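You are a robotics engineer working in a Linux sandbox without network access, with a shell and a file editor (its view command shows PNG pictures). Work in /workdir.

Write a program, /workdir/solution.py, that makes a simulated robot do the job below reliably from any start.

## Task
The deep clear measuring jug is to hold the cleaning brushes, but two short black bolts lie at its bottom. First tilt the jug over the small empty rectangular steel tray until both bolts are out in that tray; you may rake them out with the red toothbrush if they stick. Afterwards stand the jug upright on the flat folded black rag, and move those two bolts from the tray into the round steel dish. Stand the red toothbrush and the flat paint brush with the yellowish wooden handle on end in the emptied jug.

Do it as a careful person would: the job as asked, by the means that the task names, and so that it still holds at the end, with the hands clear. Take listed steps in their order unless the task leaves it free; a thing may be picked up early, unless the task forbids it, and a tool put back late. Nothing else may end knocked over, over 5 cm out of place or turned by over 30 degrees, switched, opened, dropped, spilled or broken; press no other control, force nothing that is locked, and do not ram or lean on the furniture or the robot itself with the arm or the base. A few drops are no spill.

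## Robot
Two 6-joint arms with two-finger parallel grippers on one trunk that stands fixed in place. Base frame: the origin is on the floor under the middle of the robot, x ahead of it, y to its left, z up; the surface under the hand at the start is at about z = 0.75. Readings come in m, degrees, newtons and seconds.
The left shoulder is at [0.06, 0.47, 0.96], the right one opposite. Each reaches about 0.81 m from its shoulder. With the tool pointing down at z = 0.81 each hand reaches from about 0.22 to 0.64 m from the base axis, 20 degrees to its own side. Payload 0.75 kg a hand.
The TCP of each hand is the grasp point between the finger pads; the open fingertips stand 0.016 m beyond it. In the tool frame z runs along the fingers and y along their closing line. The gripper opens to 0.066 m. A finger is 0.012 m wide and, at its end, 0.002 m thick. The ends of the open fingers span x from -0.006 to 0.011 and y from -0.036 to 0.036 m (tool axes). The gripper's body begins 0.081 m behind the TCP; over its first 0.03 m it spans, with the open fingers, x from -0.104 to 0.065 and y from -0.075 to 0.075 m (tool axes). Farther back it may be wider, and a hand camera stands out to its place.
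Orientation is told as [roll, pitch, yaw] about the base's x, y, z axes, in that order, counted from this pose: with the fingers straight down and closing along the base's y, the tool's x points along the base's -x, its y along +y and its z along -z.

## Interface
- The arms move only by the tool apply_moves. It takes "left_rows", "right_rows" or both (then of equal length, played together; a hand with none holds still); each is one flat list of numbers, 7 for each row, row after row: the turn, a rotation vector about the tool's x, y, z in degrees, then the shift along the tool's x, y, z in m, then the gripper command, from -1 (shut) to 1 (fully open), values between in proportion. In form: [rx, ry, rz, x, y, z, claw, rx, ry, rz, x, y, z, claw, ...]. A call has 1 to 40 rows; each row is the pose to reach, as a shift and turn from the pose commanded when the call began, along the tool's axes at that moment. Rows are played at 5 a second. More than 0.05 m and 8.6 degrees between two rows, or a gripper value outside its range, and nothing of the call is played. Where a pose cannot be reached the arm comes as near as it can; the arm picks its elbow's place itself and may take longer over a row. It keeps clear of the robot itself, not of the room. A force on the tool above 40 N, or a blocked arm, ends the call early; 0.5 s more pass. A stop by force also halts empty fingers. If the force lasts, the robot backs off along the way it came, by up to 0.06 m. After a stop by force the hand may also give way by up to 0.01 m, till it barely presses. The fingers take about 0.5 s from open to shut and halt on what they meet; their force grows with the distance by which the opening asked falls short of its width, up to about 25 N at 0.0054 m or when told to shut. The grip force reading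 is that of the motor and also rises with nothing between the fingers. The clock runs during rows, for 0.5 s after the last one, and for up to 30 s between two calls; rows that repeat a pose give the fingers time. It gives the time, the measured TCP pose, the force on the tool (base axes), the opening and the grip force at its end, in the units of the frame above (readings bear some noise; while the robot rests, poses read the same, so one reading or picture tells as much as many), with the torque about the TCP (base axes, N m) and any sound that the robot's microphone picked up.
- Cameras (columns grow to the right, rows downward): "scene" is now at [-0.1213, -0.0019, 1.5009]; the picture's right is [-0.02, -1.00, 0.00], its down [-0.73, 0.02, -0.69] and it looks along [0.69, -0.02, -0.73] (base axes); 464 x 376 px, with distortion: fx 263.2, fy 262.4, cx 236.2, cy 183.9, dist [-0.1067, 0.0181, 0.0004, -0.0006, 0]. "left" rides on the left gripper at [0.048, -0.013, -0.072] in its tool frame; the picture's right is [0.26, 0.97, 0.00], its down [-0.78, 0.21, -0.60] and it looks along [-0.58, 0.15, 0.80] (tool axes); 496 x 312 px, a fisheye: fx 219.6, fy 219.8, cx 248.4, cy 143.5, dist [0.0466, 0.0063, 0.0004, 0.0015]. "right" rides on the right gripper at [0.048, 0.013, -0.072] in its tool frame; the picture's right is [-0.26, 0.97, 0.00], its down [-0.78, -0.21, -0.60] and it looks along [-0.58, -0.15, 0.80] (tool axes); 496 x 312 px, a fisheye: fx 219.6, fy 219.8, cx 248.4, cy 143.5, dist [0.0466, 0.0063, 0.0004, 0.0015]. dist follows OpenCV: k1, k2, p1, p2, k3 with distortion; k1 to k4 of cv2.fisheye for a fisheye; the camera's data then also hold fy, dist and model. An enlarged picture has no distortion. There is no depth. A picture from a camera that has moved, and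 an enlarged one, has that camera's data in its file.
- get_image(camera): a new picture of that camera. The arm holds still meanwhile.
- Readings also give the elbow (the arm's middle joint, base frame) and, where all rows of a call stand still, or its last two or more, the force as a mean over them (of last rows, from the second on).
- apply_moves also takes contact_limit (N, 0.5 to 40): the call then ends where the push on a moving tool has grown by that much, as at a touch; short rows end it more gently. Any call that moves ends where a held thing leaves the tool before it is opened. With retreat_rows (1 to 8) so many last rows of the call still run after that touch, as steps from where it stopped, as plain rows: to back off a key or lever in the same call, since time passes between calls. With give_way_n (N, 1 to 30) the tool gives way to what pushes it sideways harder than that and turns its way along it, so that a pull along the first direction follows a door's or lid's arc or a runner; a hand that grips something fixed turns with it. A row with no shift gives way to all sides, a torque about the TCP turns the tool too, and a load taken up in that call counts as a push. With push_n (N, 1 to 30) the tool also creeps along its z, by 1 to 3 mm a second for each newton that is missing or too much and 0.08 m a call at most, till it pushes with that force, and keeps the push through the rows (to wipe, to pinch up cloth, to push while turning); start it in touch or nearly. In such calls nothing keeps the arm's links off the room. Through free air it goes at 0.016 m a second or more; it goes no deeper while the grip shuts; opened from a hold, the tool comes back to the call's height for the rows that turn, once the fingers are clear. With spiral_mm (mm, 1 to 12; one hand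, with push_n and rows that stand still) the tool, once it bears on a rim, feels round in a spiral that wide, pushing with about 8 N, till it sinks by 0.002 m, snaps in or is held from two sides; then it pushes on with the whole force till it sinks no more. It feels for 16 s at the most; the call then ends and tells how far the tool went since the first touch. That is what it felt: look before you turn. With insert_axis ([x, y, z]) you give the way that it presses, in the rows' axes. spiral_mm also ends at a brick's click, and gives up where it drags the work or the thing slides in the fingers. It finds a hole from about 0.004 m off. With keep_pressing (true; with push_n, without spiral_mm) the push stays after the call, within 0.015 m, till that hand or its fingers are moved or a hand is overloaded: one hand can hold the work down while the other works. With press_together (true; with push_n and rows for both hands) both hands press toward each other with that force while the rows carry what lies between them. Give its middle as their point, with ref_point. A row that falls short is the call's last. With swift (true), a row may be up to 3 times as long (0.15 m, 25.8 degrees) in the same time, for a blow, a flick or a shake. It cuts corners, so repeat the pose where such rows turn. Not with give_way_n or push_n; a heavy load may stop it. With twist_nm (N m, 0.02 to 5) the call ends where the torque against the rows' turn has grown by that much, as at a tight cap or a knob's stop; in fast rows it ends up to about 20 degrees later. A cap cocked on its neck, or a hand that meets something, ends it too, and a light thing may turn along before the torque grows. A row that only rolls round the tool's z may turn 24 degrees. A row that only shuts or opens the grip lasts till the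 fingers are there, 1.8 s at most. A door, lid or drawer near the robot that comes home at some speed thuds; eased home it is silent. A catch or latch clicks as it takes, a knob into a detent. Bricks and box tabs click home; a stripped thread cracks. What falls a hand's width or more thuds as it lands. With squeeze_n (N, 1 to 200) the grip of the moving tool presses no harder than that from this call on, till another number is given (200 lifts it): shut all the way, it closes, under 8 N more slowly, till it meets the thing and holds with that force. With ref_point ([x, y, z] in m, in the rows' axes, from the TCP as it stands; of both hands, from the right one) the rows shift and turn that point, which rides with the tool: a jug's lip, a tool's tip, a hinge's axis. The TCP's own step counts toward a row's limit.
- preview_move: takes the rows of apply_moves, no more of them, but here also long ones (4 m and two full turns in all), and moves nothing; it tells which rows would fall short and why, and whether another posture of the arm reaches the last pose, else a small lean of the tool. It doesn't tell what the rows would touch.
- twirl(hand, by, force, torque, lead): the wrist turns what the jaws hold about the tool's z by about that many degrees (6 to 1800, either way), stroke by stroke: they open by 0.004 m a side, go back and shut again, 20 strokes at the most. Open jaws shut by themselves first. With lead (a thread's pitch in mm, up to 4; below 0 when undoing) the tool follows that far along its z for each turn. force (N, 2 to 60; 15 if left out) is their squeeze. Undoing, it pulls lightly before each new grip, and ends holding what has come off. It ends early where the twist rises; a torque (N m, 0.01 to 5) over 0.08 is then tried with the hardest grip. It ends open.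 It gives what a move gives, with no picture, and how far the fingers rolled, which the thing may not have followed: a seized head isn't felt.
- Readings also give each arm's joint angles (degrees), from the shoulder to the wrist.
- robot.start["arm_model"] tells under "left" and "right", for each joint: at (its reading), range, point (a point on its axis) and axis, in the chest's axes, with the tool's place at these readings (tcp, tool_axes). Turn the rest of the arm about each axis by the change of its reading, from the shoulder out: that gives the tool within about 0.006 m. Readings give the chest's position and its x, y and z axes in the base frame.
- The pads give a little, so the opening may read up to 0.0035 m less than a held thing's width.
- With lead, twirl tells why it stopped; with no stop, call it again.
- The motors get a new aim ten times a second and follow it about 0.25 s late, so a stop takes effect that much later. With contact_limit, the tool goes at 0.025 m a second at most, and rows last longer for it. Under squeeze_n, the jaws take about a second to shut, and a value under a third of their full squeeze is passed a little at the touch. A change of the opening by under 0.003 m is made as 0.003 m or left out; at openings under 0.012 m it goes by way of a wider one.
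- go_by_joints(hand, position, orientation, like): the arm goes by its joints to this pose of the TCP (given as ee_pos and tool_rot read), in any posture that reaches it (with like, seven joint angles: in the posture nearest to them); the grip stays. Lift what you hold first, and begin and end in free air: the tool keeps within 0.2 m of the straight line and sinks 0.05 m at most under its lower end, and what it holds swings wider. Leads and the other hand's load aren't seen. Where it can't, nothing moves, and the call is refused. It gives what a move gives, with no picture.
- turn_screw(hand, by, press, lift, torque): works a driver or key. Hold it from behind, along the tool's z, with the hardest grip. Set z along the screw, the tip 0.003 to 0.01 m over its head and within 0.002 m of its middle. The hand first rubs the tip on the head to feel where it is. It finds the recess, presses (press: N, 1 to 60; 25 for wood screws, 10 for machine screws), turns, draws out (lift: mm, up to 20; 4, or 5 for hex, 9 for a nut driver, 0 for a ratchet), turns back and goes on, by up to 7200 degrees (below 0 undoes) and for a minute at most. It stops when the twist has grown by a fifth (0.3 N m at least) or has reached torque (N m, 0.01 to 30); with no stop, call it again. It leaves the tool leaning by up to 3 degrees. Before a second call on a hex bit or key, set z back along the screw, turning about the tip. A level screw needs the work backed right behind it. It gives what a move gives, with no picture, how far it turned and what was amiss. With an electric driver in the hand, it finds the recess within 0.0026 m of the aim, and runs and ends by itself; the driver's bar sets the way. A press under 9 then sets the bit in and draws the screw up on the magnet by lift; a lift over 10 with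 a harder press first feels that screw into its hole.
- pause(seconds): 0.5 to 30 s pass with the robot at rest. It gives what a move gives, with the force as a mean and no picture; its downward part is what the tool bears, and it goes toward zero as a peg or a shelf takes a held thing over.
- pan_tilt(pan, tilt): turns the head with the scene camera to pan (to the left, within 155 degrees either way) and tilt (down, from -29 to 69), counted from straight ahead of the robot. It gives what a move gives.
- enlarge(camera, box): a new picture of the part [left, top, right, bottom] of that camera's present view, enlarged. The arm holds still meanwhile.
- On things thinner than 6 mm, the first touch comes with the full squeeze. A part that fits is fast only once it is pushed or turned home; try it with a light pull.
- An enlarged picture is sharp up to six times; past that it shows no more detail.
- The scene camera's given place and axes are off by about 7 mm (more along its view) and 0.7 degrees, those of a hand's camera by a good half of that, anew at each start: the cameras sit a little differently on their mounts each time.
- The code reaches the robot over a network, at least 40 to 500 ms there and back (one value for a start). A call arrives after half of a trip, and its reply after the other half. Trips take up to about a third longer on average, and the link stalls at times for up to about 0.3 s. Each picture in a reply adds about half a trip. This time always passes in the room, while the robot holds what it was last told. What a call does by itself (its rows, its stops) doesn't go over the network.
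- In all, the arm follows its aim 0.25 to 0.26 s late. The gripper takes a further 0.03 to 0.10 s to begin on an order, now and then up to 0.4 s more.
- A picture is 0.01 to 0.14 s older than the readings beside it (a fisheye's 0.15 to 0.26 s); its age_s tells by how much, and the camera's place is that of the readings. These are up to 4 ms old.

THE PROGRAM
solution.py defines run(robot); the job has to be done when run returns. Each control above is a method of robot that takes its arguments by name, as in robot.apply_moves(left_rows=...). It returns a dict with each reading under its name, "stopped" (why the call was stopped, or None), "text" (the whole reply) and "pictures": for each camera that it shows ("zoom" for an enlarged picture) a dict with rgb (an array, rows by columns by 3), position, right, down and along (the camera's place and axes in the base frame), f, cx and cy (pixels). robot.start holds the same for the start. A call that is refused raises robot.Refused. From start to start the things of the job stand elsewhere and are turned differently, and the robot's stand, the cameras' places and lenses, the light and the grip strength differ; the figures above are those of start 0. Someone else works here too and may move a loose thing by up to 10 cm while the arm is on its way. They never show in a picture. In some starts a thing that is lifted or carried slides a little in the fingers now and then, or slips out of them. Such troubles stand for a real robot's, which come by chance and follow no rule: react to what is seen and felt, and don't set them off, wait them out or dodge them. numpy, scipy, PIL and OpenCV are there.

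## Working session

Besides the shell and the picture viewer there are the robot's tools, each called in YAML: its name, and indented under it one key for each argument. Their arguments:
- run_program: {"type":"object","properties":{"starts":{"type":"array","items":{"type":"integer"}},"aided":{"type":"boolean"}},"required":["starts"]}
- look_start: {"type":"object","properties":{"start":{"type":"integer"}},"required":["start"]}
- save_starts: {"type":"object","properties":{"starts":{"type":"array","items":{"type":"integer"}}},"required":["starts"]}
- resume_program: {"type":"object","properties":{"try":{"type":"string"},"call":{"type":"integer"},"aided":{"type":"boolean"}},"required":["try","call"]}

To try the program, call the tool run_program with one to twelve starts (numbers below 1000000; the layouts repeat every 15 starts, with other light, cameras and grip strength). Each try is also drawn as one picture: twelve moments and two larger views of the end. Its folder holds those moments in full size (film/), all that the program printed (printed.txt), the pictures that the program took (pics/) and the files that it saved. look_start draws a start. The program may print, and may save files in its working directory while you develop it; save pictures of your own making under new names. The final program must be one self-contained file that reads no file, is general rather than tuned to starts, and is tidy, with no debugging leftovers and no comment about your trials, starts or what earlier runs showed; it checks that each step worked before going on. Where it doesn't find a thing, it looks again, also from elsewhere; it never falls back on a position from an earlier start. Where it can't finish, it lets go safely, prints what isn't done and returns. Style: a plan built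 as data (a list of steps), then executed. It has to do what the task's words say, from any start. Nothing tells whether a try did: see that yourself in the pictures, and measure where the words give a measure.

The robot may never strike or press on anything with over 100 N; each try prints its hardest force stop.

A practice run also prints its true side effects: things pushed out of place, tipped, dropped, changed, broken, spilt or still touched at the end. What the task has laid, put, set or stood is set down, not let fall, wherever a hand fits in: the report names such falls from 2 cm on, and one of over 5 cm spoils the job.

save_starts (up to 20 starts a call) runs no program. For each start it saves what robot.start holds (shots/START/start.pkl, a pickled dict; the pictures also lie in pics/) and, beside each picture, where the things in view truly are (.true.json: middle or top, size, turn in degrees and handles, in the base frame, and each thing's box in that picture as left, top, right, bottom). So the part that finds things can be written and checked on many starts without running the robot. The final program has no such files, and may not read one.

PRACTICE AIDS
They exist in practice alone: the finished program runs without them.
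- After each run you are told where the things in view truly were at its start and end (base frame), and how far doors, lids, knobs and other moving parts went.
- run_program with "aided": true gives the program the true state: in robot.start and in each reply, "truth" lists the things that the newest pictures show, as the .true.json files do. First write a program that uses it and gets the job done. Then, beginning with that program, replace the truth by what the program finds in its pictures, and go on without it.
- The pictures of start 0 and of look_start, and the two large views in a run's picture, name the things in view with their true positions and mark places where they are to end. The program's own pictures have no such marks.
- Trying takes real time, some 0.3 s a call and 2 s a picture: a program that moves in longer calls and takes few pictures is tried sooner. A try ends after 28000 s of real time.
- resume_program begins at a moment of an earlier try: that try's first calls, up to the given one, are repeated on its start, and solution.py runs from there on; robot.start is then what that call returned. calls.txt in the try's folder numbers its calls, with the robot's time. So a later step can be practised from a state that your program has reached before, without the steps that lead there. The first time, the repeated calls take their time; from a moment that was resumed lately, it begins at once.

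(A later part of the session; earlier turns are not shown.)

View /workdir/runs/045_start323/film.png

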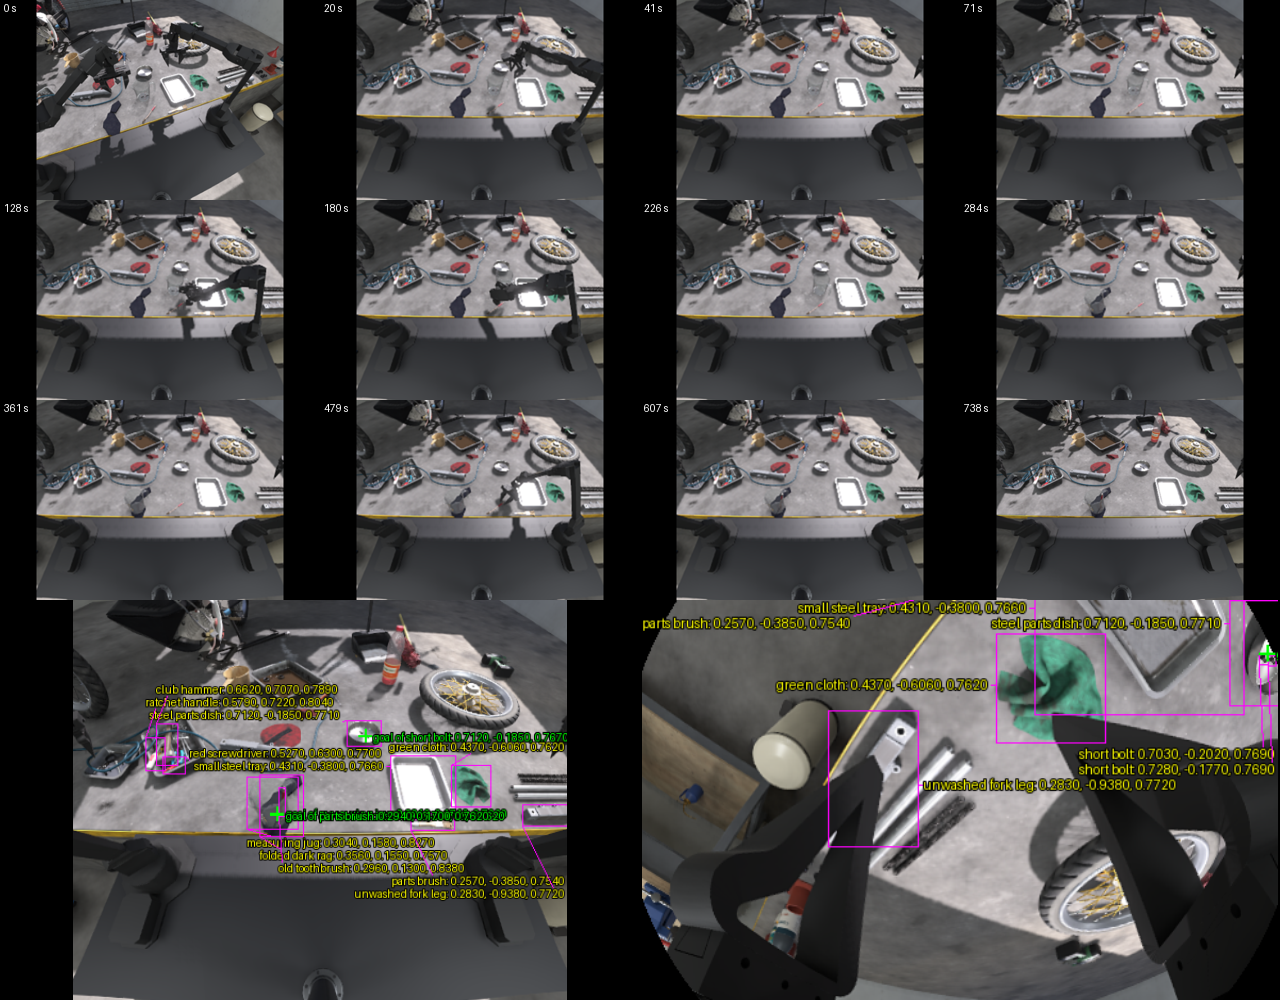

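```bash
cd /workdir && cat src/70_job.py
```

```text
# ---------------------------------------------------------------- keeping track of the things

STRAY = 0.12                                # a thing is sought this far round its last place
THINGS = ("tray", "dish", "rag", "jug", *BRUSHES)


def surroundings(points, margin):
    """The corners of a box round the points, wider by the margin."""
    points = np.reshape(points, (-1, 3))
    low, high = points.min(0) - [margin, margin, 0], points.max(0) + [margin, margin, 0]
    return np.array(list(itertools.product(*zip(low, high))))


class Bench:
    """What is known of the things on the bench, and the ways to look at them."""

    def __init__(self, rig):
        self.rig = rig
        self.things = {}                    # the last known pose of each thing that rests on the bench
        self.bolts = {"tray": [], "dish": []}
        self.stood = {}                     # the brushes in the jug, in its axes
        self.first_sight = None

    def jug_and_brushes(self):
        jug = self.things.get("jug")
        return [("jug", jug)] + [(name, jug @ pose) for name, pose in self.stood.items()] if jug else []

    def room(self, without):
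        others = [(name, pose) for name, pose in self.things.items() if name not in (without, "jug")]
        bolts = [("bolt", pose) for poses in self.bolts.values() for pose in poses]
        return Room(others + bolts + self.jug_and_brushes() * (without != "jug"))

    def views_of(self, points, arm=None):
        return [self.rig.look(camera, points) for camera in ["scene"] + ([arm.name] if arm else [])]

    def rest_height(self, name, point):
        for below in ("tray", "dish", "rag"):
            if below != name and below in self.things and rests_on(below, self.things[below], point):
                return TABLE + FLOORS[below][1]
        return TABLE

    def spot(self, views, name, grid, z=TABLE, yaw=0.0, swing=180.0):
        """The likeliest pose of a thing within the grid, on what it would rest on there, and its rating."""
        pose = search(views, name, grid, z, yaw, swing)
        height = self.rest_height(name, pose.p)
        if height != z:
            pose = search(views, name, Grid.around(pose.p, 0.015, grid.step), height, pose.yaw, 30.0, count=1)
        return pose, rating(views, KINDS[name].probes, pose)

    def finds(self, views, name, point=None, radius=STRAY):
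        """Seeks a thing round a point or on the whole bench, and notes its pose if it is there."""
        kind = KINDS[name]
        if name in BRUSHES and "jug" in self.things:
            views = [view.without(self.things["jug"](JUG_CONTENTS)) for view in views]
        grid = Grid(BENCH, kind.step) if point is None else Grid.around(point, radius, kind.step)
        pose, score = self.spot(views, name, grid)
        if score >= kind.enough:
            self.things[name] = pose
        return score >= kind.enough

    def finds_again(self, name, arm=None):
        """Seeks a thing near its last place. Partly hidden, it only has to show that it is still there."""
        last, (model, _, step, enough) = self.things[name], KINDS[name]
        views = self.views_of(surroundings(last(model.points), 0.06), arm)
        stayed = refine(functools.partial(likeness, views, model), last, (0.003, 0.003, 0), (0, 0, 2), caution=0.005)
        staying = rating(views, model, stayed, 0.25)
        pose, score = self.spot(views, name, Grid.around(last.p, STRAY, step), last.p[2], last.yaw, 50.0)
        distance, angle = last.gap(pose)
        if score >= enough and (distance < 0.015 and angle < 15 or score > 1.25 * staying):
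            self.things[name] = pose
            return True
        return staying >= 0.7 * enough or arm is not None and share_seen(views, model, last) < 0.3

    def sight(self, name, arm):
        """Looks again, also with this hand's camera, at a thing that the hand is near."""
        if not (self.finds_bolt_again(arm) if name == "bolt" else self.finds_again(name, arm)):
            raise Trouble(f"the {name} is no longer seen in its place")

    def locate(self, *names):
        """Finds things with the hands free: near their last places, else anywhere, else with the hand cameras."""
        for name in names:
            self.rig.use(None)
            if name in self.things and self.finds_again(name) or self.finds([mosaic(self.rig.survey())], name):
                continue
            points = [self.things[name].p] if name in self.things else []
            for point in points + [[x, y, TABLE] for x in (0.32, 0.56) for y in (-0.1, -0.35, 0.2)]:
                around = surroundings(point, 0.2)
                if self.finds(self.views_of(around, self.rig.peek(around, floor=CRUISE + 0.08)), name, point, 0.18):
                    break
            else:
                raise Trouble(f"the {name} cannot be found")

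    def take_stock(self, views):
        """Notes the poses of all things that the head's survey shows, and returns it as one view."""
        overview = mosaic(views)
        for name in THINGS:
            if name in self.stood or name in self.things and self.finds([overview], name, self.things[name].p):
                continue
            self.finds([overview], name)
        return overview

    def count_bolts(self, place, expected):
        """Counts the bolts in the tray or the dish from over its middle and, if too few, from over each quarter."""
        self.locate(place)
        pose, (outline, height) = self.things[place], FLOORS[place]
        half = np.r_[np.max(outline, 0) * 5e-4, 0.0]
        floor, found = pose.raised(height), []
        corners = np.c_[square(-1, 1, -1, 1), np.zeros(4)]
        for middles in [corners * half, *(corners[:, None] * half)]:
            arm = self.rig.peek(floor(middles))
            for middle in middles:
                grid = Grid.around(floor(middle), np.linalg.norm(half), 0.001)
                view = self.rig.look(arm.name, floor(middle + corners * (half + 0.018)))
                found += find_bolts(view, grid, floor.p[2], rests_on(place, pose, grid.points(0), 0.004))
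            self.bolts[place] = [bolt.pose for bolt in sure_bolts(found)[:2]]
            if len(self.bolts[place]) >= expected:
                break
        return len(self.bolts[place])

    def finds_bolt_again(self, arm):
        """Seeks the bolt that is to be taken near its last place, keeping the sense of its axis."""
        last = self.things["bolt"]
        view = self.rig.look(arm.name, surroundings(last.p, 0.045))
        found = sure_bolts(find_bolts(view, Grid.around(last.p, 0.03, 0.001), last.p[2]))
        found = [bolt for bolt in found if all(span(bolt.pose.p, other.p) > 0.005 for other in self.bolts["tray"])]
        if not found:
            return view.shows(last(SOLIDS["bolt"])).mean() < 0.8
        _, pose, stance = min(found, key=lambda bolt: span(bolt.pose.p, last.p))
        self.things["bolt"] = Pose(pose.p, about_z(last.yaw + (stance.tilt < 1) * wrap(2 * (pose.yaw - last.yaw)) / 2))
        return True

    def stray_bolts(self):
        """Seeks bolts on the bench: at dark spots that were not there at first, and along the way from tray to dish."""
        def outside(grid):
            return ~np.any([rests_on(name, self.things[name], grid.points(0), -0.02) for name in self.bolts], 0)

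        self.locate("tray", "dish")
        grid = Grid(BENCH, 0.002)
        now, then = (dark_spots(view, grid, TABLE) for view in (mosaic(self.rig.survey()), self.first_sight))
        new = (now - cv2.dilate(then, disc(3))) * outside(grid)
        points = [at_height(grid.place(*cell), TABLE) for cell in peaks(new, 5, 20) if new[cell] > 0.2]
        tray, dish = self.things["tray"].p, self.things["dish"].p
        for point in points + list(np.linspace(tray, dish, 6)[2:5]):
            around, grid = surroundings(point, 0.07), Grid.around(point, 0.06, 0.001)
            view = self.rig.look(self.rig.peek(around).name, around)
            found = sure_bolts(find_bolts(view, grid, self.rest_height("bolt", point), outside(grid)))
            if found:
                return [bolt.pose for bolt in found]
        return []

    def sees_standing(self, name):
        """Looks into the jug for a brush, with the head and from one or more other sides."""
        self.locate("jug")
        jug = self.things["jug"]
        around = surroundings(jug(JUG_CONTENTS), 0.01)
        views, side = self.views_of(around), bearing(jug.p - self.rig.eye("scene").p)
        for azimuth in (side - 90, side + 90, side):
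            views.append(self.rig.look(self.rig.peek(around, aim(azimuth, 45)[:, 2], CRUISE + 0.02).name, around))
            pose, score = find_standing(views, name, jug)
            if score >= STANDING_ENOUGH:
                self.stood[name] = jug.inverse() @ pose
                return True
        self.stood.pop(name, None)
        return False


# ---------------------------------------------------------------- handling them

LOW = TABLE + 0.075                         # a load is carried at this height where nothing tall is near
INLAND = 0.35                               # beyond this x, a load that slips stays on the bench


class Hands:
    """Takes, carries and sets down one thing at a time."""

    def __init__(self, rig, bench):
        self.rig, self.bench = rig, bench
        self.hold = None
        self.failed = []                    # holds that went wrong, and are less likely to be chosen again
        self.spare_place = None             # the far end of a bare strip of the bench

    def holding(self):
        return self.hold is not None and self.hold.arm.opening > 0.0015

    def held_pose(self):
        return self.hold.arm.pose @ self.hold.grasp.pose.inverse()

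    def note_seat(self, seat):
        """Notes that the held thing sits as it would if the tool had this pose."""
        arm, name, grasp = self.hold
        self.hold = Hold(arm, name, grasp._replace(pose=grasp.pose @ seat.inverse() @ arm.pose))

    def check_hold(self):
        """Makes sure that the thing is in the fingers and, if it is the jug, looks how it sits there."""
        arm, name, grasp = self.hold
        if not self.holding():
            raise Trouble(f"the {name} has slipped out of the fingers")
        if name == "jug":
            views = self.bench.views_of(surroundings(self.held_pose()(SOLIDS[name]), 0.02), arm)
            model = JUG_PROBES._replace(points=grasp.pose.inverse()(JUG_PROBES.points))
            seat = refine(functools.partial(likeness, views, model), arm.pose, (0.005, 0.001, 0.005), (1.5, 5, 1.5),
                          about=TIP, first=4000, caution=0.008)
            if rating(views, model, seat) >= KINDS[name].enough:
                self.note_seat(seat)

    def show_brush(self):
        """Holds a brush up where the hand does not hide it from the head, to see if it has swung in the fingers."""
        def score(places, axes):
            lines = Pose(places, axes) @ grasp.pose.inverse() @ lying(0, 0, 0, BRUSH_MIDDLE)
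            return brush_likeness(views, name, lines.p, lines.R)[0]

        arm, name, grasp = self.hold
        ways = showing_ways(name, self.rig.eye("scene").p, arm.pose.p, self.bench.things["jug"].p)
        way = best_way([self.hold], ways, self.bench.room(name))[0]
        if way is not None:
            self.carry(way[0] @ grasp.pose)
            self.check_hold()
            views = self.bench.views_of(surroundings(self.held_pose()(SOLIDS[name]), 0.08))
            seat = refine(score, arm.pose, (0.004, 0.001, 0.004), (1.5, 25, 1.5), about=TIP, first=12000, caution=0.02)
            if score(seat.p[None], seat.R[None])[0] >= HELD_ENOUGH:
                self.note_seat(seat)

    def close_on(self, hold):
        """Shuts the fingers on a thing. If a stop halts them, it eases off and lets them go on."""
        arm, name, grasp = hold
        self.hold = Hold(arm, name, grasp._replace(pose=self.bench.things[name].inverse() @ arm.pose))
        try:
            arm.set_opening(0.0)
        except Trouble:
            arm.follow([arm.pose.raised(0.001)])
            self.rig.call("pause", seconds=1.0)
        if not self.holding():
            raise Trouble(f"the fingers missed the {name}")
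        if name == "bolt" and 0.0135 < arm.opening < 0.018:
            self.release()
            raise Trouble("the fingers did not get one bolt squarely")
        del self.bench.things[name]

    def lift_off(self):
        """Lifts what was grasped: first a little aside if it lies under something, then away from the bench's edge."""
        arm, name, grasp = self.hold
        outline, room, start = carried(self.hold), self.bench.room(name), arm.pose.raised(0.004)

        def clearance(poses, enough):
            return min(room.clearance(pose(outline), enough) for pose in in_steps(poses, 0.012))

        def room_to_rise(aside):
            poses = [start.shifted(0.015 * unit(aside)), start.shifted(aside), start.shifted(aside).raised(JUG_HEIGHT)]
            return clearance(poses, 0.005) if arm.slack(stacked(poses[:2])) > 0 else -1.0

        aside = np.zeros(3)
        if room_to_rise(aside) < 0.005:
            aside = max([aside] + [length * heading(azimuth) for length in (0.015, 0.035, 0.06)
                                   for azimuth in range(0, 360, 30)], key=room_to_rise)
        if aside.any():
            arm.follow([start, start.shifted(aside)], 0.005)
        top = start.shifted(aside).raised(HOVER)
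        inward = max(0.0, INLAND - (top @ grasp.pose.inverse()).p[0]) * heading(0)
        ends = (top.shifted(share * inward) for share in (1.0, 0.75, 0.5, 0.25))
        free = (end for end in ends
                if arm.slack(stacked([top, end])) > 4 and clearance([top, end, end.raised(0.1)], 0.02) > 0.011)
        arm.follow([top, next(free, top)], 0.02)

    def take(self, hold):
        """Closes in on a thing, looking twice on the way, grasps it and lifts it. Gives up if it has moved."""
        arm, name, grasp = hold
        things = self.bench.things
        planned = things[name]
        self.rig.use(arm)
        arm.set_opening(grasp.opening)
        arm.travel(backed(planned @ grasp.pose, grasp.stroke))
        for share, within in ((0.8, 0.003), (0.35, 0.0015)):
            self.bench.sight(name, arm)
            distance, angle = planned.gap(things[name])
            if distance > 0.01 or angle > 15:
                return False
            arm.settle(backed(things[name] @ grasp.pose, share * grasp.stroke), within)
        arm.touch_down(things[name] @ grasp.pose)
        self.close_on(hold)
        self.lift_off()
        self.check_hold()
        return True

    def carry(self, target):
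        """Takes the laden hand to the target, low unless the jug is in the way."""
        arm, outline, tall = self.hold.arm, carried(self.hold), Room(self.bench.jug_and_brushes())
        route = arm.route(target, LOW, outline)
        if any(tall.clearance(np.r_[pose(outline), arm.forearm(pose)], 0.06) < 0.05 for pose in route):
            route = arm.route(target, CRUISE, outline)
        arm.sweep(route, 0.03, 7.0)

    def bring(self, ways_of, goal=None):
        """Carries the held thing to the start of the best way, looks again and returns the tool's poses on it."""
        for trip in range(5):
            arm, name, grasp = self.hold
            ways = ways_of()
            starts = ways.poses[:, 0] @ grasp.pose
            turns = Rotation.from_matrix(starts.R @ arm.pose.R.T).magnitude()
            moves = np.linalg.norm(starts.p - arm.pose.p, axis=1)
            ways = ways._replace(cost=ways.cost + (0.1 * turns if trip == 0 else turns + 5 * moves))
            way = best_way([self.hold], ways, self.bench.room(name))[0]
            if way is None:
                raise Trouble(f"the hand finds no way with the {name}")
            poses = way @ grasp.pose
            distance, angle = arm.pose.gap(poses[0])
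            if trip > 0 and distance < 0.035 and angle < 20:
                return poses
            self.carry(poses[0])
            self.check_hold()
            if goal:
                self.bench.sight(goal, arm)
        raise Trouble(f"the way with the {self.hold.name} keeps changing")

    def put(self, ways_of, goal=None):
        """Sets the held thing down at the end of the best way, lets go and draws back. Returns its pose."""
        poses = self.bring(ways_of, goal)
        arm, name, _ = self.hold
        arm.settle(poses[0], 0.003)
        arm.settle(poses[-1].raised(0.012), 0.002)
        lower = arm.bear_down if name == "jug" else arm.touch_down
        lower(poses[-1])
        if not self.holding():
            raise Trouble(f"the {name} has slipped out of the fingers")
        pose = self.held_pose()
        self.release()
        return lying(*pose.p[:2], pose.yaw, self.bench.rest_height(name, pose.p))

    def release(self):
        """Opens the fingers and draws them back."""
        (arm, _, grasp), self.hold = self.hold, None
        arm.set_opening(grasp.opening)
        arm.nudge(arm.in_reach(backed(arm.pose, grasp.stroke).raised(0.002)))

    def spare_ways(self, name):
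        return spare_ways(name, self.spare_place, self.bench.room(name))

    def holds(self, name):
        """The rated holds with which a thing can be taken where it lies."""
        here = from_above([(self.bench.things[name], 0.0)])
        rated = rated_holds(self.rig.arms.values(), name, here, self.bench.room(name), shape=bare)
        return best_first((merit - 0.4 * self.failed.count(hold), hold) for merit, hold in rated)

    def detour(self, starts, ways, least):
        """One of the rated holds, and the way to a spot from where the thing can go one of the ways; or None."""
        name = starts[0][1].name
        room = self.bench.room(name)
        finishes = rated_holds(self.rig.arms.values(), name, ways, room, least)
        return best_detour(starts, finishes, self.spare_ways(name), room)

    def put_aside(self, way):
        name = self.hold.name
        ways = from_above((way[-1] @ lying(0, 0, yaw, 0), abs(yaw) / 20) for yaw in (0, -10, 10, -20, 20))
        self.bench.things[name] = self.put(lambda: ways)

    def fetch(self, name, ways):
        """Takes a thing so that it can go one of the ways, if need be after moving it to a better place."""
        wanted = 2.3                        # with no more merit than this, a detour is worth its while
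        for _ in range(5):
            starts = self.holds(name)
            if not starts:
                raise Trouble(f"no hand can take the {name} where it lies")
            hold, merit = best_hold(starts, ways, self.bench.room(name))
            detour = merit <= wanted and self.detour(starts, ways, max(0.0, merit - 1.0))
            if not (detour or hold):
                raise Trouble(f"no hand can take the {name} where it has to go")
            hold = detour[0] if detour else hold
            try:
                taken = self.take(hold)
            except Trouble:
                self.failed.append(hold)
                raise
            if taken and not detour:
                return
            if taken:
                self.put_aside(detour[1])
                wanted = 0.0
        raise Trouble(f"the {name} keeps moving")

    def let_go(self):
        """Sets down what is still held, and takes both hands out of the way."""
        if self.holding():
            self.check_hold()
            name = self.hold.name
            ways = basin_ways("tray", self.bench.things["tray"]) if name == "bolt" else self.spare_ways(name)
            self.bench.things[name] = self.put(lambda: ways)
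        if self.hold:
            self.release()
        self.rig.use(None)


# ---------------------------------------------------------------- the steps of the job

class Job:
    """Each step, and the check that it has worked."""

    def __init__(self, robot):
        self.rig = Rig(robot)
        self.bench = Bench(self.rig)
        self.hands = Hands(self.rig, self.bench)
        self.things = self.bench.things
        self.pours = self.bolt_trips = 0
        self.troubled = False

    def recover(self):
        self.hands.let_go()
        self.things.pop("bolt", None)
        if self.bench.first_sight:
            self.bench.take_stock(self.rig.survey())
        self.troubled = False

    def get_bearings(self):
        self.bench.first_sight = self.bench.take_stock(self.rig.calibrate())
        self.bench.locate(*(name for name in THINGS if name not in self.things))
        self.hands.spare_place = self.things["jug"].p

    def has_bearings(self):
        return self.hands.spare_place is not None

    def pour(self):
        """Tips the jug over the tray, further each time. A bolt that has jumped out of the tray is put back instead."""
        def ways():
            return pouring_ways(self.things["tray"], most)

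        strays = self.bench.stray_bolts() if self.pours else []
        if strays:
            return self.shift_bolt(strays, "tray")
        most = min(125 + 12 * self.pours, 150)
        self.bench.locate("tray", "jug")
        self.hands.fetch("jug", ways())
        poses, arm = self.hands.bring(ways, "tray"), self.hands.hold.arm
        steep = int(10 * 85 / most) + 1
        arm.follow(list(poses[:steep]), 0.025, 6.0)
        self.pours += 1
        arm.follow(list(poses[steep:]), 0.012, 2.0)
        arm.follow(list(poses[::-1].raised(0.02)), 0.025, 7.0)
        self.hands.check_hold()
        detour = self.hands.detour([(0.0, self.hands.hold)], rag_ways(self.things["rag"]), 0.0)
        if detour:
            self.hands.put_aside(detour[1])
        self.hands.let_go()

    def bolts_are_out(self):
        return self.pours > 0 and self.bench.count_bolts("tray", 2) == 2

    def stand_jug(self):
        def ways():
            return rag_ways(self.things["rag"])

        self.hands.fetch("jug", ways())
        self.things["jug"] = self.hands.put(ways, "rag")

    def jug_is_on_rag(self):
        self.bench.locate("rag", "jug")
        return span(self.things["jug"].p, self.things["rag"](RAG_MIDDLE)) < 0.02

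    def shift_bolt(self, bolts, goal):
        """Moves one of the bolts into the tray or the dish; the fingers may push the other one only if they have to."""
        def ways():
            return basin_ways(goal, self.things[goal])

        resting = [bolt for bolt in self.bench.bolts["tray"] if bolt not in bolts]
        for bolt, others in [(one, [other for other in bolts if other is not one]) for one in bolts] + [(bolts[0], [])]:
            self.things["bolt"], self.bench.bolts["tray"] = bolt, resting + others
            if self.hands.holds("bolt"):
                break
        self.hands.fetch("bolt", ways())
        self.hands.put(ways, goal)

    def move_bolt(self):
        self.bench.locate("dish")
        self.bench.count_bolts("tray", max(1, 2 - len(self.bench.bolts["dish"])))
        bolts = self.bench.bolts["tray"] or self.bench.stray_bolts()
        if not bolts:
            raise Trouble("no bolt is left to be seen")
        self.bolt_trips += 1
        self.shift_bolt(bolts, "dish")

    def bolts_are_in_dish(self, count):
        return self.bolt_trips >= count and self.bench.count_bolts("dish", count) >= count

    def stand_brush(self, name):
        def ways():
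            return jug_ways(self.things["jug"], name)

        self.bench.locate("jug", name)
        self.hands.fetch(name, ways())
        self.hands.show_brush()
        self.hands.put(ways, "jug")

    def brush_stands(self, name):
        return name not in self.things and self.bench.sees_standing(name)

    def clear_hands(self):
        self.hands.let_go()

    def hands_are_clear(self):
        return self.hands.hold is None and all(self.rig.is_parked(arm) for arm in self.rig.arms.values())
```

```bash
cd /workdir && cat src/80_plan.py; cat dev/p3.py
```

```text
# ---------------------------------------------------------------- the plan

# what is to be achieved, the skill that does it, the check that it holds, and the steps that have to hold first
Step = namedtuple("Step", "words do done needs")
BEARINGS = Step("calibrate and find all things", Job.get_bearings, Job.has_bearings, [])
POUR = Step("tilt the jug until both bolts lie in the tray", Job.pour, Job.bolts_are_out, [BEARINGS])
JUG = Step("stand the jug upright on the rag", Job.stand_jug, Job.jug_is_on_rag, [POUR])
BOLTS = [Step(f"move the {which} bolt into the dish", Job.move_bolt,
              functools.partial(Job.bolts_are_in_dish, count=count), [POUR])
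         for count, which in ((1, "first"), (2, "second"))]
STAND = [Step(f"stand the {name} in the jug", functools.partial(Job.stand_brush, name=name),
              functools.partial(Job.brush_stands, name=name), [POUR, JUG])
         for name in BRUSHES]
CLEAR = Step("take the hands clear", Job.clear_hands, Job.hands_are_clear, [])
PLAN = [BEARINGS, POUR, JUG, *BOLTS, *STAND,
        JUG, *BOLTS, *STAND,                # what has to hold at the end is checked, and mended, once more
        CLEAR]
TRIES = 5


def achieve(job, step):
    """Works on a step until its check holds or the tries are spent."""
    for tried in range(TRIES + 1):
        try:
            if job.troubled:
                job.recover()
            if step.done(job):
                return True
            if tried < TRIES:
                step.do(job)
        except Exception as trouble:        # whatever has gone wrong, the hands still have to let go safely
            print(f"While trying to {step.words}: {trouble}.")
            job.troubled = True
    return False


def run(robot):
    job, achieved = Job(robot), {}
    for step in PLAN:
        achieved[step.words] = all(achieved[need.words] for need in step.needs) and achieve(job, step)
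    undone = [words for words, done in achieved.items() if not done]
    print("Not done: " + "; ".join(undone) + "." if undone else "The job is done.")
from p2 import *
import sol
def tryplan(th,name,ways,home):
    t0=time.time(); room=Room([(n,p) for n,p in th.items() if n!=name]); out='direct'; th=dict(th)
    for k in range(2):
        starts=rated_holds(arms,name,from_above([(th[name],0)]),room,shape=bare)
        if not starts: return 'NOSTART',None,time.time()-t0
        h,m=best_hold(starts,ways,room)
        if m>2.3 or k: break
        d=best_detour(starts,rated_holds(arms,name,ways,room,max(0,m-1.0)),spare_ways(name,home,room),room)
        if not d: break
        th[name]=d[1][-1]; out=f'detour(c{d[0].grasp.cost:.1f})'
    if not h: return 'NOFINISH '+out,None,time.time()-t0
    w,f=best_way([h],ways,room)
    return f'{out} m{m:.1f}',w[-1],time.time()-t0
def free_spot(th,name,p):
    room=Room([(n,q) for n,q in th.items() if n!=name and n!='rag']); pts=p(SOLIDS[name])
    return room.clearance(pts)>0.003 and pts[:,0].min()>0.215 and not any(rests_on(n,th[n],p.p) for n in('tray','dish','jug') if n!=name)
if __name__=='__main__':
  rng=np.random.default_rng(int(sys.argv[1]))
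  for it in range(int(sys.argv[2])):
    s=rng.integers(15); th=layout(s); home=th['jug'].p
    r,th['jug'],t=tryplan(th,'jug',rag_ways(th['rag']),home)
    for k in range(4):
        b=list(BRUSHES)[k%2]
        while True:
            if k<2: p=lying(*(th['jug'].p[:2]+rng.uniform(0.05,0.18)*heading(rng.uniform(0,360))[:2]),rng.uniform(0,360))
            else: p=lying(rng.uniform(0.25,0.55),rng.uniform(-0.3,0.2),rng.uniform(0,360))
            if free_spot(th,b,p): break
        t2=dict(th); t2[b]=p
        r,_,t=tryplan(t2,b,jug_ways(th['jug'],b),home)
        print(s,b[:5],p.p[:2],round(p.yaw),'jug',th['jug'].p[:2],round(th['jug'].yaw),r,f'{t:.0f}s',flush=True)
```

```bash
cd /workdir && sed -n 255,350p runs/045_start323/calls.txt | cut -c1-170; ls runs/045_start323/pics | grep png | tail -70 | tr '\n' ' '
```

```text
255 587.3 s enlarge
256 587.6 s enlarge
257 594.0 s enlarge
258 595.4 s enlarge
259 597.6 s enlarge
260 597.9 s enlarge
261 598.2 s enlarge
262 598.5 s enlarge
263 598.8 s enlarge
264 599.1 s enlarge
265 606.5 s enlarge
266 607.7 s enlarge
267 610.5 s enlarge
268 610.7 s enlarge
269 611.0 s enlarge
270 611.3 s enlarge
271 611.6 s enlarge
272 611.9 s enlarge
273 618.0 s enlarge
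274 619.1 s enlarge
275 621.2 s enlarge
276 621.5 s enlarge
277 621.8 s enlarge
278 622.1 s enlarge
279 622.4 s enlarge
280 622.7 s enlarge
281 628.1 s enlarge
282 629.5 s enlarge
283 632.5 s enlarge
284 632.9 s enlarge
285 633.1 s enlarge
286 633.5 s enlarge
287 633.8 s enlarge
288 634.0 s enlarge
289 640.5 s enlarge
290 641.2 s enlarge
291 642.3 s enlarge
292 644.5 s apply_moves
293 648.9 s apply_moves
294 649.1 s enlarge
295 650.1 s enlarge
296 651.5 s enlarge
297 652.9 s enlarge
298 658.3 s apply_moves
299 658.6 s enlarge
300 663.6 s apply_moves
301 663.8 s enlarge
302 665.1 s enlarge
303 666.5 s enlarge
304 667.7 s enlarge
305 673.1 s apply_moves
306 673.3 s enlarge
307 674.5 s enlarge
308 678.8 s apply_moves
309 679.0 s enlarge
310 685.7 s apply_moves
311 685.9 s enlarge
312 687.2 s enlarge
313 689.2 s enlarge
314 689.5 s enlarge
315 689.8 s enlarge
316 690.1 s enlarge
317 690.4 s enlarge
318 690.7 s enlarge
319 695.6 s enlarge
320 696.7 s enlarge
321 699.8 s enlarge
322 700.1 s enlarge
323 700.4 s enlarge
324 700.7 s enlarge
325 701.0 s enlarge
326 701.3 s enlarge
327 708.4 s enlarge
328 709.5 s enlarge
329 712.5 s enlarge
330 712.8 s enlarge
331 713.1 s enlarge
332 713.4 s enlarge
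333 713.7 s enlarge
334 714.0 s enlarge
335 720.2 s enlarge
336 721.5 s enlarge
337 724.1 s enlarge
338 724.4 s enlarge
339 724.6 s enlarge
340 724.9 s enlarge
341 725.2 s enlarge
342 725.5 s enlarge
343 732.4 s enlarge
344 733.7 s enlarge
345 736.2 s enlarge
346 736.5 s enlarge
347 736.8 s enlarge
348 737.1 s enlarge
349 737.4 s enlarge
350 737.7 s enlarge
315_zoom.png 316_zoom.png 317_zoom.png 318_zoom.png 319_zoom.png 320_zoom.png 321_zoom.png 322_zoom.png 323_zoom.png 324_zoom.png 325_zoom.png 326_zoom.png 327_zoom.png 328_zoom.png 329_zoom.png 330_zoom.png 332_zoom.png 333_zoom.png 336_zoom.png 337_zoom.png 338_zoom.png 339_zoom.png 341_zoom.png 343_zoom.png 344_zoom.png 345_zoom.png 346_zoom.png 348_zoom.png 349_zoom.png 352_zoom.png 354_zoom.png 355_zoom.png 356_zoom.png 357_zoom.png 358_zoom.png 359_zoom.png 360_zoom.png 361_zoom.png 362_zoom.png 363_zoom.png 364_zoom.png 365_zoom.png 366_zoom.png 367_zoom.png 368_zoom.png 369_zoom.png 370_zoom.png 371_zoom.png 372_zoom.png 374_zoom.png 375_zoom.png 376_zoom.png 377_zoom.png 378_zoom.png 379_zoom.png 380_zoom.png 381_zoom.png 382_zoom.png 383_zoom.png 384_zoom.png 385_zoom.png 386_zoom.png 387_zoom.png 388_zoom.png 389_zoom.png 390_zoom.png 391_zoom.png 392_zoom.png 393_zoom.png 394_zoom.png 
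```

```bash
cd /workdir && cat src/27_shapes.py; cat dev/p2.py; cat dev/sheet.py
```

```text
# ---------------------------------------------------------------- solid shapes, as clouds of points

BEAM_FRONT, BEAM_TOP = 0.187, 0.84          # the beam that carries the arms
POST, POST_RADIUS = (0.06, 0.47, 0.96), 0.115       # the top of the left arm's foot; the right one stands opposite
TIP = np.array([0.0045, 0.0, 0.016])        # between the fingertips, in tool axes


def loft(sections, spacing):
    """Points on the skin that joins outlines given in mm, each with its height."""
    rings = [np.c_[outline, np.full(len(outline), z)] for outline, z in sections]

    def between(a, b):
        return np.linspace(a, b, int(np.linalg.norm(b - a, axis=-1).max() / spacing) + 2)

    skin = np.concatenate([between(a, b) for a, b in zip(rings, rings[1:])])
    points = np.concatenate([between(skin[:, k - 1], skin[:, k]).reshape(-1, 3) for k in range(skin.shape[1])])
    return 1e-3 * points[np.unique(np.round(points / spacing), axis=0, return_index=True)[1]]


def square(x0, x1, y0, y1):
    return np.array([[x0, y0], [x1, y0], [x1, y1], [x0, y1]], float)


def block(x0, x1, y0, y1, z0, z1, spacing):
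    return loft([(square(x0, x1, y0, y1), z) for z in (z0, z1)], spacing)


# height, x range, and inner and outer face of a finger
FINGER = loft([(square(*outline), z) for z, *outline in (
    (16, -1, 10, 0, 2), (0, -7, 12, 1.4, 9), (-20, -15, 17, 3, 18), (-40, -24, 21, 4.8, 27),
    (-52, -27, 28, 5.8, 28), (-75, -20, 20, 7.7, 28))], 4)
HAND_BODY = (block(-22, 22, -76, 76, -73, -100, 10), block(20, 66, -26, 26, -70, -105, 10),
             block(-115, -20, -22, 22, -92, -138, 10), block(-40, 40, -40, 40, -100, -235, 16))
HAND_CORNERS = np.concatenate(HAND_BODY)[ConvexHull(np.concatenate(HAND_BODY)).vertices]


def hand_parts(opening):
    return [(FINGER + [0, opening / 2, 0]) * [1, side, 1] for side in (-1, 1)] + list(HAND_BODY)


def hand_outline(opening):
    return np.concatenate(hand_parts(opening))


JUG_HANDLE = np.r_[block(-90, -58, -10, 10, 129, 139, 3), block(-101, -90, -10, 10, 25, 135, 3)]
JUG_CONTENTS = loft([(ring(48, 16), 3), (ring(72, 16), 170)], 60)       # the space that standing brushes may take
SOLIDS = {
    "jug": np.r_[loft([(ring(50), 0), (ring(58), 130), (JUG_RIM, 144.5)], 3), JUG_HANDLE],
    "tray": loft([(rounded_box(*size), z) for z, *size in (
        (3, 115, 76, 12), (8, 120, 81, 16), (33, 128, 90, 24), (33, 140.5, 102.5, 35))], 2),
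    "dish": loft([(ring(58), 12), (ring(71), 38), (ring(75), 41)], 3),
    "rag": loft([(np.array(RAG_OUTLINE[:6]), z) for z in (0, 14)], 4),
    "toothbrush": np.r_[block(-82, 53, -5, 5, 0, 9, 3), block(53, 81, -6, 6, 0, 15, 3)],
    "paint brush": np.r_[block(-75, 0, -8, 8, 0, 9, 3), block(0, 76, -14, 14, 0, 9, 3)],
    "bolt": np.r_[block(-11.5, 6, -3.5, 3.5, 0, 8, 2), block(6, 11.5, -5.5, 5.5, 0, 11, 2)]}


def off_robot(points):
    """How far the points stay from the beam and from the feet of the arms."""
    x, y, z = points.T
    beam = np.maximum(x - BEAM_FRONT, z - BEAM_TOP)
    posts = np.maximum(np.hypot(x - POST[0], abs(y) - POST[1]) - POST_RADIUS, z - POST[2])
    return min(beam.min(), posts.min())


class Room:
    """Tells how far points are from the robot and from things, given as pairs of a name and a pose."""

    def __init__(self, things):
        self.tree = KDTree(np.concatenate([np.zeros((1, 3))] + [pose(SOLIDS[name]) for name, pose in things]))

    def clearance(self, points, enough=0.015):
        return min(off_robot(points), enough, self.tree.query(points, distance_upper_bound=enough)[0].min())


def rests_on(name, pose, points, inset=0.0):
    """Which of the points lie over the floor of the tray, the dish or the rag, at least so far from its edge."""
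    corners = np.array(FLOORS[name][0], np.float32)
    local = 1e3 * pose.inverse()(points)[..., :2]
    inside = [cv2.pointPolygonTest(corners, (x, y), True) >= 1e3 * inset for x, y in local.reshape(-1, 2)]
    return np.reshape(inside, local.shape[:-1])


from data import *
import time,json
arms=list(fake_arms().values())
NAMES={'jug':'measuring jug','tray':'small steel tray','dish':'steel parts dish','rag':'folded dark rag','toothbrush':'old toothbrush','paint brush':'parts brush'}
def layout(s):
    T=json.load(open(glob.glob(f'/workdir/shots/{s}/**/*scene*.true.json',recursive=True)[0]))
    if isinstance(T,dict): T=T.get('things',T)
    th={}
    for n in NAMES:
        t=true(T,NAMES[n])[0]; c=np.array(t['centre']); y=t['yaw']
        if n=='jug': c=c-0.015*heading(y); y+=180
        if n=='tray': y+=90
        th[n]=lying(c[0],c[1],y)
    return th
def desc(h):
    z=h.grasp.pose.R[:,2]; return f"{h.arm.name[0]} z={z.round(2)} p={(h.grasp.pose.p*1e3).round()} up={h.grasp.pose.R[2,0]>0:d}"
def plan(th,name,ways,home):
    t0=time.time(); room=Room([(n,p) for n,p in th.items() if n!=name]); out=''
    for _ in range(2):
        starts=rated_holds(arms,name,from_above([(th[name],0)]),room,shape=bare); h,m=best_hold(starts,ways,room)
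        if m>2.3 or _: break
        d=best_detour(starts,rated_holds(arms,name,ways,room,m-1.0),spare_ways(name,home,room),room)
        if not d: break
        th[name]=d[1][-1]; out+=f'DETOUR {desc(d[0])} -> {th[name].p[:2]} {th[name].yaw:.0f} | '
    if not h: print(f'   {name[:5]} NONE {out} {time.time()-t0:.0f}s',[(round(m,1),desc(h)) for m,h in starts[:1]]); return None
    w,f=best_way([h],ways,room); m=[m for m,x in starts if x is h][0]; T=w@h.grasp.pose
    print(f"   {name[:5]} {out}{desc(h)} pick {m:.1f} fin {f:.1f} free {freedom(h.arm,T,carried(h),room,0):.1f} toolz {T[-1].R[:,2].round(1)} z {w[-1].p[2]:.3f} {time.time()-t0:.0f}s")
    return w[-1]
if __name__=='__main__':
  for s in map(int,sys.argv[1:]):
    th=layout(s); print(s); home=th['jug'].p
    plan(th,'jug',pouring_ways(th['tray'],125),home)
    th['jug']=plan(th,'jug',rag_ways(th['rag']),home)
    th['bolt']=th['tray']@lying(0.03,0.02,40*s,0.002); th['bolt']=plan(th,'bolt',basin_ways('dish',th['dish']),home) or th['bolt']
    for b in BRUSHES: th[b]=plan(th,b,jug_ways(th['jug'],b),home) or th[b]
import sys,glob,cv2,numpy as np,os
run,lo,hi,cols,w=sys.argv[1],*map(int,sys.argv[2:6])
fs=[f for f in sorted(glob.glob(f'/workdir/runs/{run}/pics/*.png')) if lo<=int(os.path.basename(f).split('_')[0])<=hi]
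tiles=[]
for f in fs:
    im=cv2.imread(f); s=min(w/im.shape[1],0.75*w/im.shape[0]); im=cv2.resize(im,None,fx=s,fy=s,interpolation=cv2.INTER_AREA)
    t=np.zeros((int(0.75*w)+1,w+1,3),np.uint8); t[:im.shape[0],:im.shape[1]]=im; cv2.putText(t,os.path.basename(f)[:-4],(2,12),0,0.45,(0,255,255)); tiles.append(t)
while len(tiles)%cols: tiles.append(tiles[0]*0)
cv2.imwrite('/workdir/v/a.png',np.vstack([np.hstack(tiles[i:i+cols]) for i in range(0,len(tiles),cols)])); print(len(fs))
```

```bash
cd /workdir && cat src/30_arm.py
```

```text
# ---------------------------------------------------------------- arms

JOINTS = [0, 1, 3, 4, 5, 6]                 # the readings that belong to real joints
FULL_OPENING = 0.066
CRUISE = TABLE + 0.19                       # above this height a hand clears all things
CREEP = 0.003                               # m a row where a hand is about to touch


class Linkage:
    """Kinematics of one arm: a waist, two links in a plane and a ball wrist."""

    def __init__(self, model, chest):
        point = np.array(model["point"], float)
        self.sense = float(np.sign(model["axis"][0][2]))
        self.shoulder = np.array(chest) + point[1]
        upper = point[3] - point[1]
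        self.upper = np.linalg.norm(upper)
        self.fore = np.linalg.norm(point[5] - point[3])
        self.hand = np.linalg.norm(np.array(model["tcp"]) - point[5])
        outward = upper @ heading(self.sense * model["at"][0])
        self.kink = math.degrees(math.atan2(outward, upper[2])) - model["at"][1]
        self.low, self.high = np.array(model["range"], float)[JOINTS].T

    def joints_at(self, q):
        """Elbow, wrist and the pose of the tool."""
        plane = about_z(self.sense * q[0])
        elbow = self.shoulder + self.upper * (plane @ about_y(q[1] + self.kink))[:, 2]
        fore = plane @ about_y(q[1] + q[2])
        wrist = elbow + self.fore * fore[:, 2]
        R = fore @ about_z(self.sense * q[3]) @ about_y(q[4]) @ about_z(self.sense * q[5])
        return elbow, wrist, Pose(wrist + self.hand * R[:, 2], R)

    def forward(self, q):
        return self.joints_at(q)[2]

    def place_wrist(self, wrist):
        """The first three joints; out of reach, the elbow is straight."""
        x, y, z = (wrist - self.shoulder).T
        cosine = (x * x + y * y + z * z - self.upper ** 2 - self.fore ** 2) / (2 * self.upper * self.fore)
        bend = np.arccos(np.clip(cosine, -1, 1))
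        ahead = np.arctan2(self.fore * np.sin(bend), self.upper + self.fore * np.cos(bend))
        lift = np.arctan2(np.hypot(x, y), z) - ahead
        return np.degrees([self.sense * np.arctan2(y, x), lift, bend]).T + [0, -self.kink, self.kink]

    def drawn_in(self, wrist):
        """The level shift that brings the wrist within easy reach."""
        way = wrist - self.shoulder
        room = math.sqrt(max((0.965 * (self.upper + self.fore)) ** 2 - way[2] ** 2, 0.0))
        return min(0.0, room - math.hypot(*way[:2])) * heading(bearing(way))

    def inverse(self, pose):
        """Joint angles with the wrist bent downward."""
        axes = pose.R.reshape(-1, 3, 3)
        q = self.place_wrist(pose.p.reshape(-1, 3) - self.hand * axes[..., 2])
        fore = Rotation.from_euler("ZY", np.c_[self.sense * q[:, 0], q[:, 1] + q[:, 2]], degrees=True).as_matrix()
        M = np.swapaxes(fore, 1, 2) @ axes
        wrist = np.degrees([self.sense * np.arctan2(M[:, 1, 2], M[:, 0, 2]), np.arccos(np.clip(M[:, 2, 2], -1, 1)),
                            self.sense * np.arctan2(M[:, 2, 1], -M[:, 2, 0])])
        return np.c_[q, wrist.T].reshape(*pose.p.shape[:-1], 6)


class Arm:
    """Moves one arm in calibrated coordinates and keeps track of what it was told."""

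    def __init__(self, rig, name):
        self.rig, self.name = rig, name
        self.links = Linkage(rig.reading["arm_model"][name], rig.reading["chest position"])
        self.errors = np.zeros(15)          # joint zeros, base place, camera place, camera turn
        self.rest = Pose(self.links.shoulder + [0.2, -0.16 * self.links.sense, 0.14], aim(-35 * self.links.sense))
        self.claw = 1.0
        self.way = np.array([0, 0.45, 0.45, 0, 0, 0])       # the way in which each joint last turned
        self.trim = 0.0                     # the lag of the joints beyond the usual, as last measured
        self.told = self.likely_order()
        self.dead_ends = []                 # poses from which the arm would go no further

    @property
    def read_pose(self):
        reading = self.rig.reading
        R = Rotation.from_euler("xyz", reading[self.name + "_tool_rot"], degrees=True).as_matrix()
        return Pose(reading[self.name + "_ee_pos"], R @ aim(0))

    @property
    def angles(self):
        return np.array(self.rig.reading[self.name + "_joint angles"], float)[JOINTS]

    @property
    def opening(self):
        return self.rig.reading[self.name + "_gripper_width"]

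    @property
    def pose(self):
        return self.corrected(self.angles, self.read_pose, self.errors)

    def corrected(self, angles, read, errors):
        """Where the tool really is at these readings."""
        change = self.links.forward(angles + errors[:6]) @ self.links.forward(angles).inverse()
        return (change @ read).shifted(errors[6:9] * 1e-3)

    def camera_pose(self, angles, read, given, errors):
        """Where the hand camera really is, from the pose given with its picture."""
        mount = read.inverse() @ given
        mount = Pose(mount.p + errors[9:12] * 1e-3, turn(errors[12:15]) @ mount.R)
        return self.corrected(angles, read, errors) @ mount

    def solve(self, pose):
        """Joint readings at which the tool really has this pose."""
        return self.links.inverse(pose.shifted(-self.errors[6:9] * 1e-3)) - self.errors[:6]

    def slack(self, chains):
        """Degrees left to a joint's limit or to a straight joint along chains of poses; below zero if out of reach."""
        q, links = self.solve(chains), self.links
        left = np.minimum(q - links.low, links.high - q)
        left[..., 2] = np.minimum(left[..., 2], 0.9 * (q[..., 2] - links.kink - 12))
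        left[..., 4] = np.minimum(left[..., 4], q[..., 4] - 15)
        jumps = np.abs(np.diff(q, axis=-2)).max((-1, -2), initial=0)
        return np.where(jumps > 60, -90.0, left.min((-1, -2)))

    def gets_stuck(self, pose):
        return any(distance < 0.03 and angle < 12 for distance, angle in map(pose.gap, self.dead_ends))

    def forearm(self, pose):
        """Points on the middle line of the forearm with the tool at this pose."""
        elbow, wrist, _ = self.links.joints_at(self.links.inverse(pose))
        return np.linspace(wrist, elbow, 12)

    def lead(self, q, way):
        """Degrees by which the order has to be ahead of the soft joints, for their load and for their friction."""
        _, wrist, tool = self.links.joints_at(q)
        lever = span((wrist + tool.p) / 2, self.links.shoulder) - 0.45
        friction = np.array([0.11, 0.92 + 1.4 * lever, 0.35, 0.08, 0.16, 0.14])
        return [0, -1.2 - 2.8 * lever, -0.4, 0, 0, 0] + way * friction

    def likely_order(self):
        """The order under which the arm would rest where it is."""
        q = self.links.inverse(self.read_pose)
        return self.links.forward(q + self.lead(q, self.way))

    def play(self, orders):
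        """Sends poses as rows. Raises Trouble if the robot stops on the way."""
        for first in range(0, len(orders), 40):
            part = orders[first:first + 40]
            back = self.told.inverse()
            rows = [[*turn_vector((back @ o).R), *(back @ o).p, self.claw] for o in part]
            reply = self.rig.call("apply_moves", **{self.name + "_rows": np.ravel(rows).tolist()})
            self.told = part[-1]
            if reply["stopped"]:
                self.told, self.way = self.read_pose, np.array([0, 1, 1, 0, 0, 0])
                raise Trouble(f"the {self.name} arm was stopped: {reply['stopped']}")
            if "out of reach" in reply["text"] or self.told.gap(self.read_pose)[0] > 0.055:
                self.told = self.likely_order()
                self.dead_ends.append(self.pose)
                raise Trouble(f"the {self.name} arm fell short of its aim")

    def run_through(self, orders, speed, spin):
        """Plays a chain of poses at so many m and degrees a row, with a soft start and end."""
        chain = [self.told, *orders]
        gaps = np.array([a.gap(b) for a, b in zip(chain, chain[1:])])
        marks = np.r_[0.0, np.cumsum(np.maximum(gaps[:, 0] / speed, gaps[:, 1] / spin) + 1e-6)]
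        count = int(marks[-1] + 2) if marks[-1] > 1 else 1
        steps = np.minimum(1.0, 0.5 * np.minimum(np.arange(count) + 1, count - np.arange(count)))
        rows = []
        for mark in np.cumsum(steps) * marks[-1] / steps.sum():
            k = min(np.searchsorted(marks, mark), len(chain) - 1)
            rows.append(chain[k - 1].toward(chain[k], (mark - marks[k - 1]) / (marks[k] - marks[k - 1])))
        self.play(rows + rows[-1:])

    def stopped_by_friction(self):
        """With the elbow nearly straight, the friction of the joints alone can read as too much force."""
        return "force" in (self.rig.reading["stopped"] or "") and self.angles[2] - self.links.kink < 45

    def follow(self, poses, speed=0.012, spin=5.0, resumes=2):
        """Moves the tool through the poses. A joint's slack is taken up before it turns round."""
        chain = in_steps([self.pose, *poses])
        joints, orders = self.solve(stacked(chain)), []
        if joints[-1, 2] + self.errors[2] < self.links.kink + 3:
            raise Trouble(f"the {self.name} hand cannot reach {chain[-1].p.round(2)}")
        for ends in zip(joints, joints[1:]):
            self.way = np.clip(self.way + (ends[1] - ends[0]) / 0.06, -1, 1)
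            orders += [self.links.forward(q + self.lead(q, self.way) + self.trim) for q in ends]
        try:
            self.run_through(orders, speed, spin)
        except Trouble:
            if not (resumes and self.stopped_by_friction()):
                raise
            reached = np.argmin([distance + angle / 300 for distance, angle in map(self.pose.gap, chain[:-1])])
            self.follow(chain[reached + 1:], speed / 2, spin / 2, resumes - 1)

    def nudge(self, target, speed=0.012):
        """A short, exact move from free air: the lag that the joints show now is allowed for."""
        q = self.solve(self.pose)
        self.trim = np.clip(self.links.inverse(self.told) - q - self.lead(q, self.way), -2.5, 2.5)
        self.follow([target], speed)

    def settle(self, target, within=0.0015, tries=4):
        """Nudges the tool until it rests at the target."""
        for _ in range(tries):
            distance, angle = self.pose.gap(target)
            if distance < within and angle < 1.2:
                break
            self.nudge(target)

    def touch_down(self, target):
        """Lowers the tool to the target. If a surface stops it short of that, it eases off till it barely touches."""
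        self.nudge(target, CREEP)
        short = self.pose.p[2] - target.p[2]
        if short > 0.001:
            self.follow([self.pose.raised(0.001), target.raised(short + 0.0008)])

    def bear_down(self, target):
        """Lowers a heavy load to the target and on in small steps, until it rests and the tool no longer follows."""
        self.nudge(target, CREEP)
        for _ in range(3):
            start = self.pose
            self.nudge(start.raised(-0.005), CREEP)
            if self.pose.p[2] > start.p[2] - 0.0025:
                break

    def in_reach(self, pose):
        """The pose drawn in as far as reach demands."""
        return pose.shifted(self.links.drawn_in(pose.p - self.links.hand * pose.R[:, 2] - self.errors[6:9] * 1e-3))

    def route(self, target, floor, outline):
        """Poses that lead up over the floor, across by turning each wrist joint evenly, and down to the target."""
        def lacking(pose):
            return max(0.0, floor - pose(outline)[:, 2].min())

        links, ends = self.links, [self.in_reach(pose.raised(lacking(pose))) for pose in (self.pose, target)]
        start, end = np.clip(self.solve(stacked(ends)), links.low + 3, links.high - 3)
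        first, last = links.joints_at(start)[1], links.joints_at(end)[1]
        across = []
        for share in np.linspace(0, 1, 25):
            wrist, q = first + share * (last - first), start + share * (end - start)
            for _ in range(4):
                q[:3] = links.place_wrist(wrist + links.drawn_in(wrist))
                pose = links.forward(q + self.errors[:6]).shifted(self.errors[6:9] * 1e-3)
                wrist = wrist + UP * lacking(pose)
            across.append(pose)
        return [*across, target]

    def sweep(self, route, speed, spin):
        self.trim = 0.0
        self.follow(route, speed, spin)

    def travel(self, target):
        """Takes the empty hand to the target, over all things."""
        self.sweep(self.route(target, CRUISE, hand_outline(self.opening)), 0.045, 8.0)

    def set_opening(self, width):
        last, self.claw = self.claw, float(np.clip(2 * width / FULL_OPENING - 1, -1, 1))
        if self.claw != last:
            self.play([self.told] * 3)
```

```bash
cd /workdir && sed -n 195,255p runs/045_start323/calls.txt | tr '\n' ';' | cut -c1-2200; echo; cd dev && python3 sheet.py 045_start323 262 292 6 260
```

```text
195 435.2 s enlarge;196 438.0 s apply_moves;197 442.4 s apply_moves;198 442.6 s enlarge;199 443.9 s enlarge;200 445.2 s enlarge;201 446.5 s enlarge;202 452.1 s apply_moves;203 452.2 s enlarge;204 453.4 s enlarge;205 461.6 s apply_moves;206 468.0 s apply_moves;207 468.1 s enlarge;208 468.4 s get_image;209 470.8 s apply_moves;210 470.9 s enlarge;211 471.2 s get_image;212 473.5 s apply_moves;213 475.0 s apply_moves;214 476.1 s apply_moves;215 479.4 s apply_moves;216 480.9 s apply_moves;217 482.4 s apply_moves;218 484.9 s apply_moves;219 492.0 s apply_moves;220 492.1 s enlarge;221 496.6 s apply_moves;222 496.8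 s enlarge;223 497.1 s enlarge;224 501.3 s apply_moves;225 503.0 s apply_moves;226 504.1 s apply_moves;227 508.2 s apply_moves;228 509.9 s apply_moves;229 511.1 s apply_moves;230 514.6 s apply_moves;231 516.3 s apply_moves;232 517.8 s apply_moves;233 519.9 s apply_moves;234 524.7 s apply_moves;235 524.9 s enlarge;236 526.1 s enlarge;237 530.4 s apply_moves;238 530.6 s enlarge;239 537.8 s apply_moves;240 538.0 s enlarge;241 539.3 s enlarge;242 554.1 s apply_moves;243 559.3 s apply_moves;244 559.5 s enlarge;245 559.8 s get_image;246 573.4 s apply_moves;247 577.2 s apply_moves;248 577.4 s enlarge;249 577.7 s get_image;250 586.0 s apply_moves;251 586.1 s enlarge;252 586.4 s enlarge;253 586.7 s enlarge;254 587.0 s enlarge;255 587.3 s enlarge;

11
```

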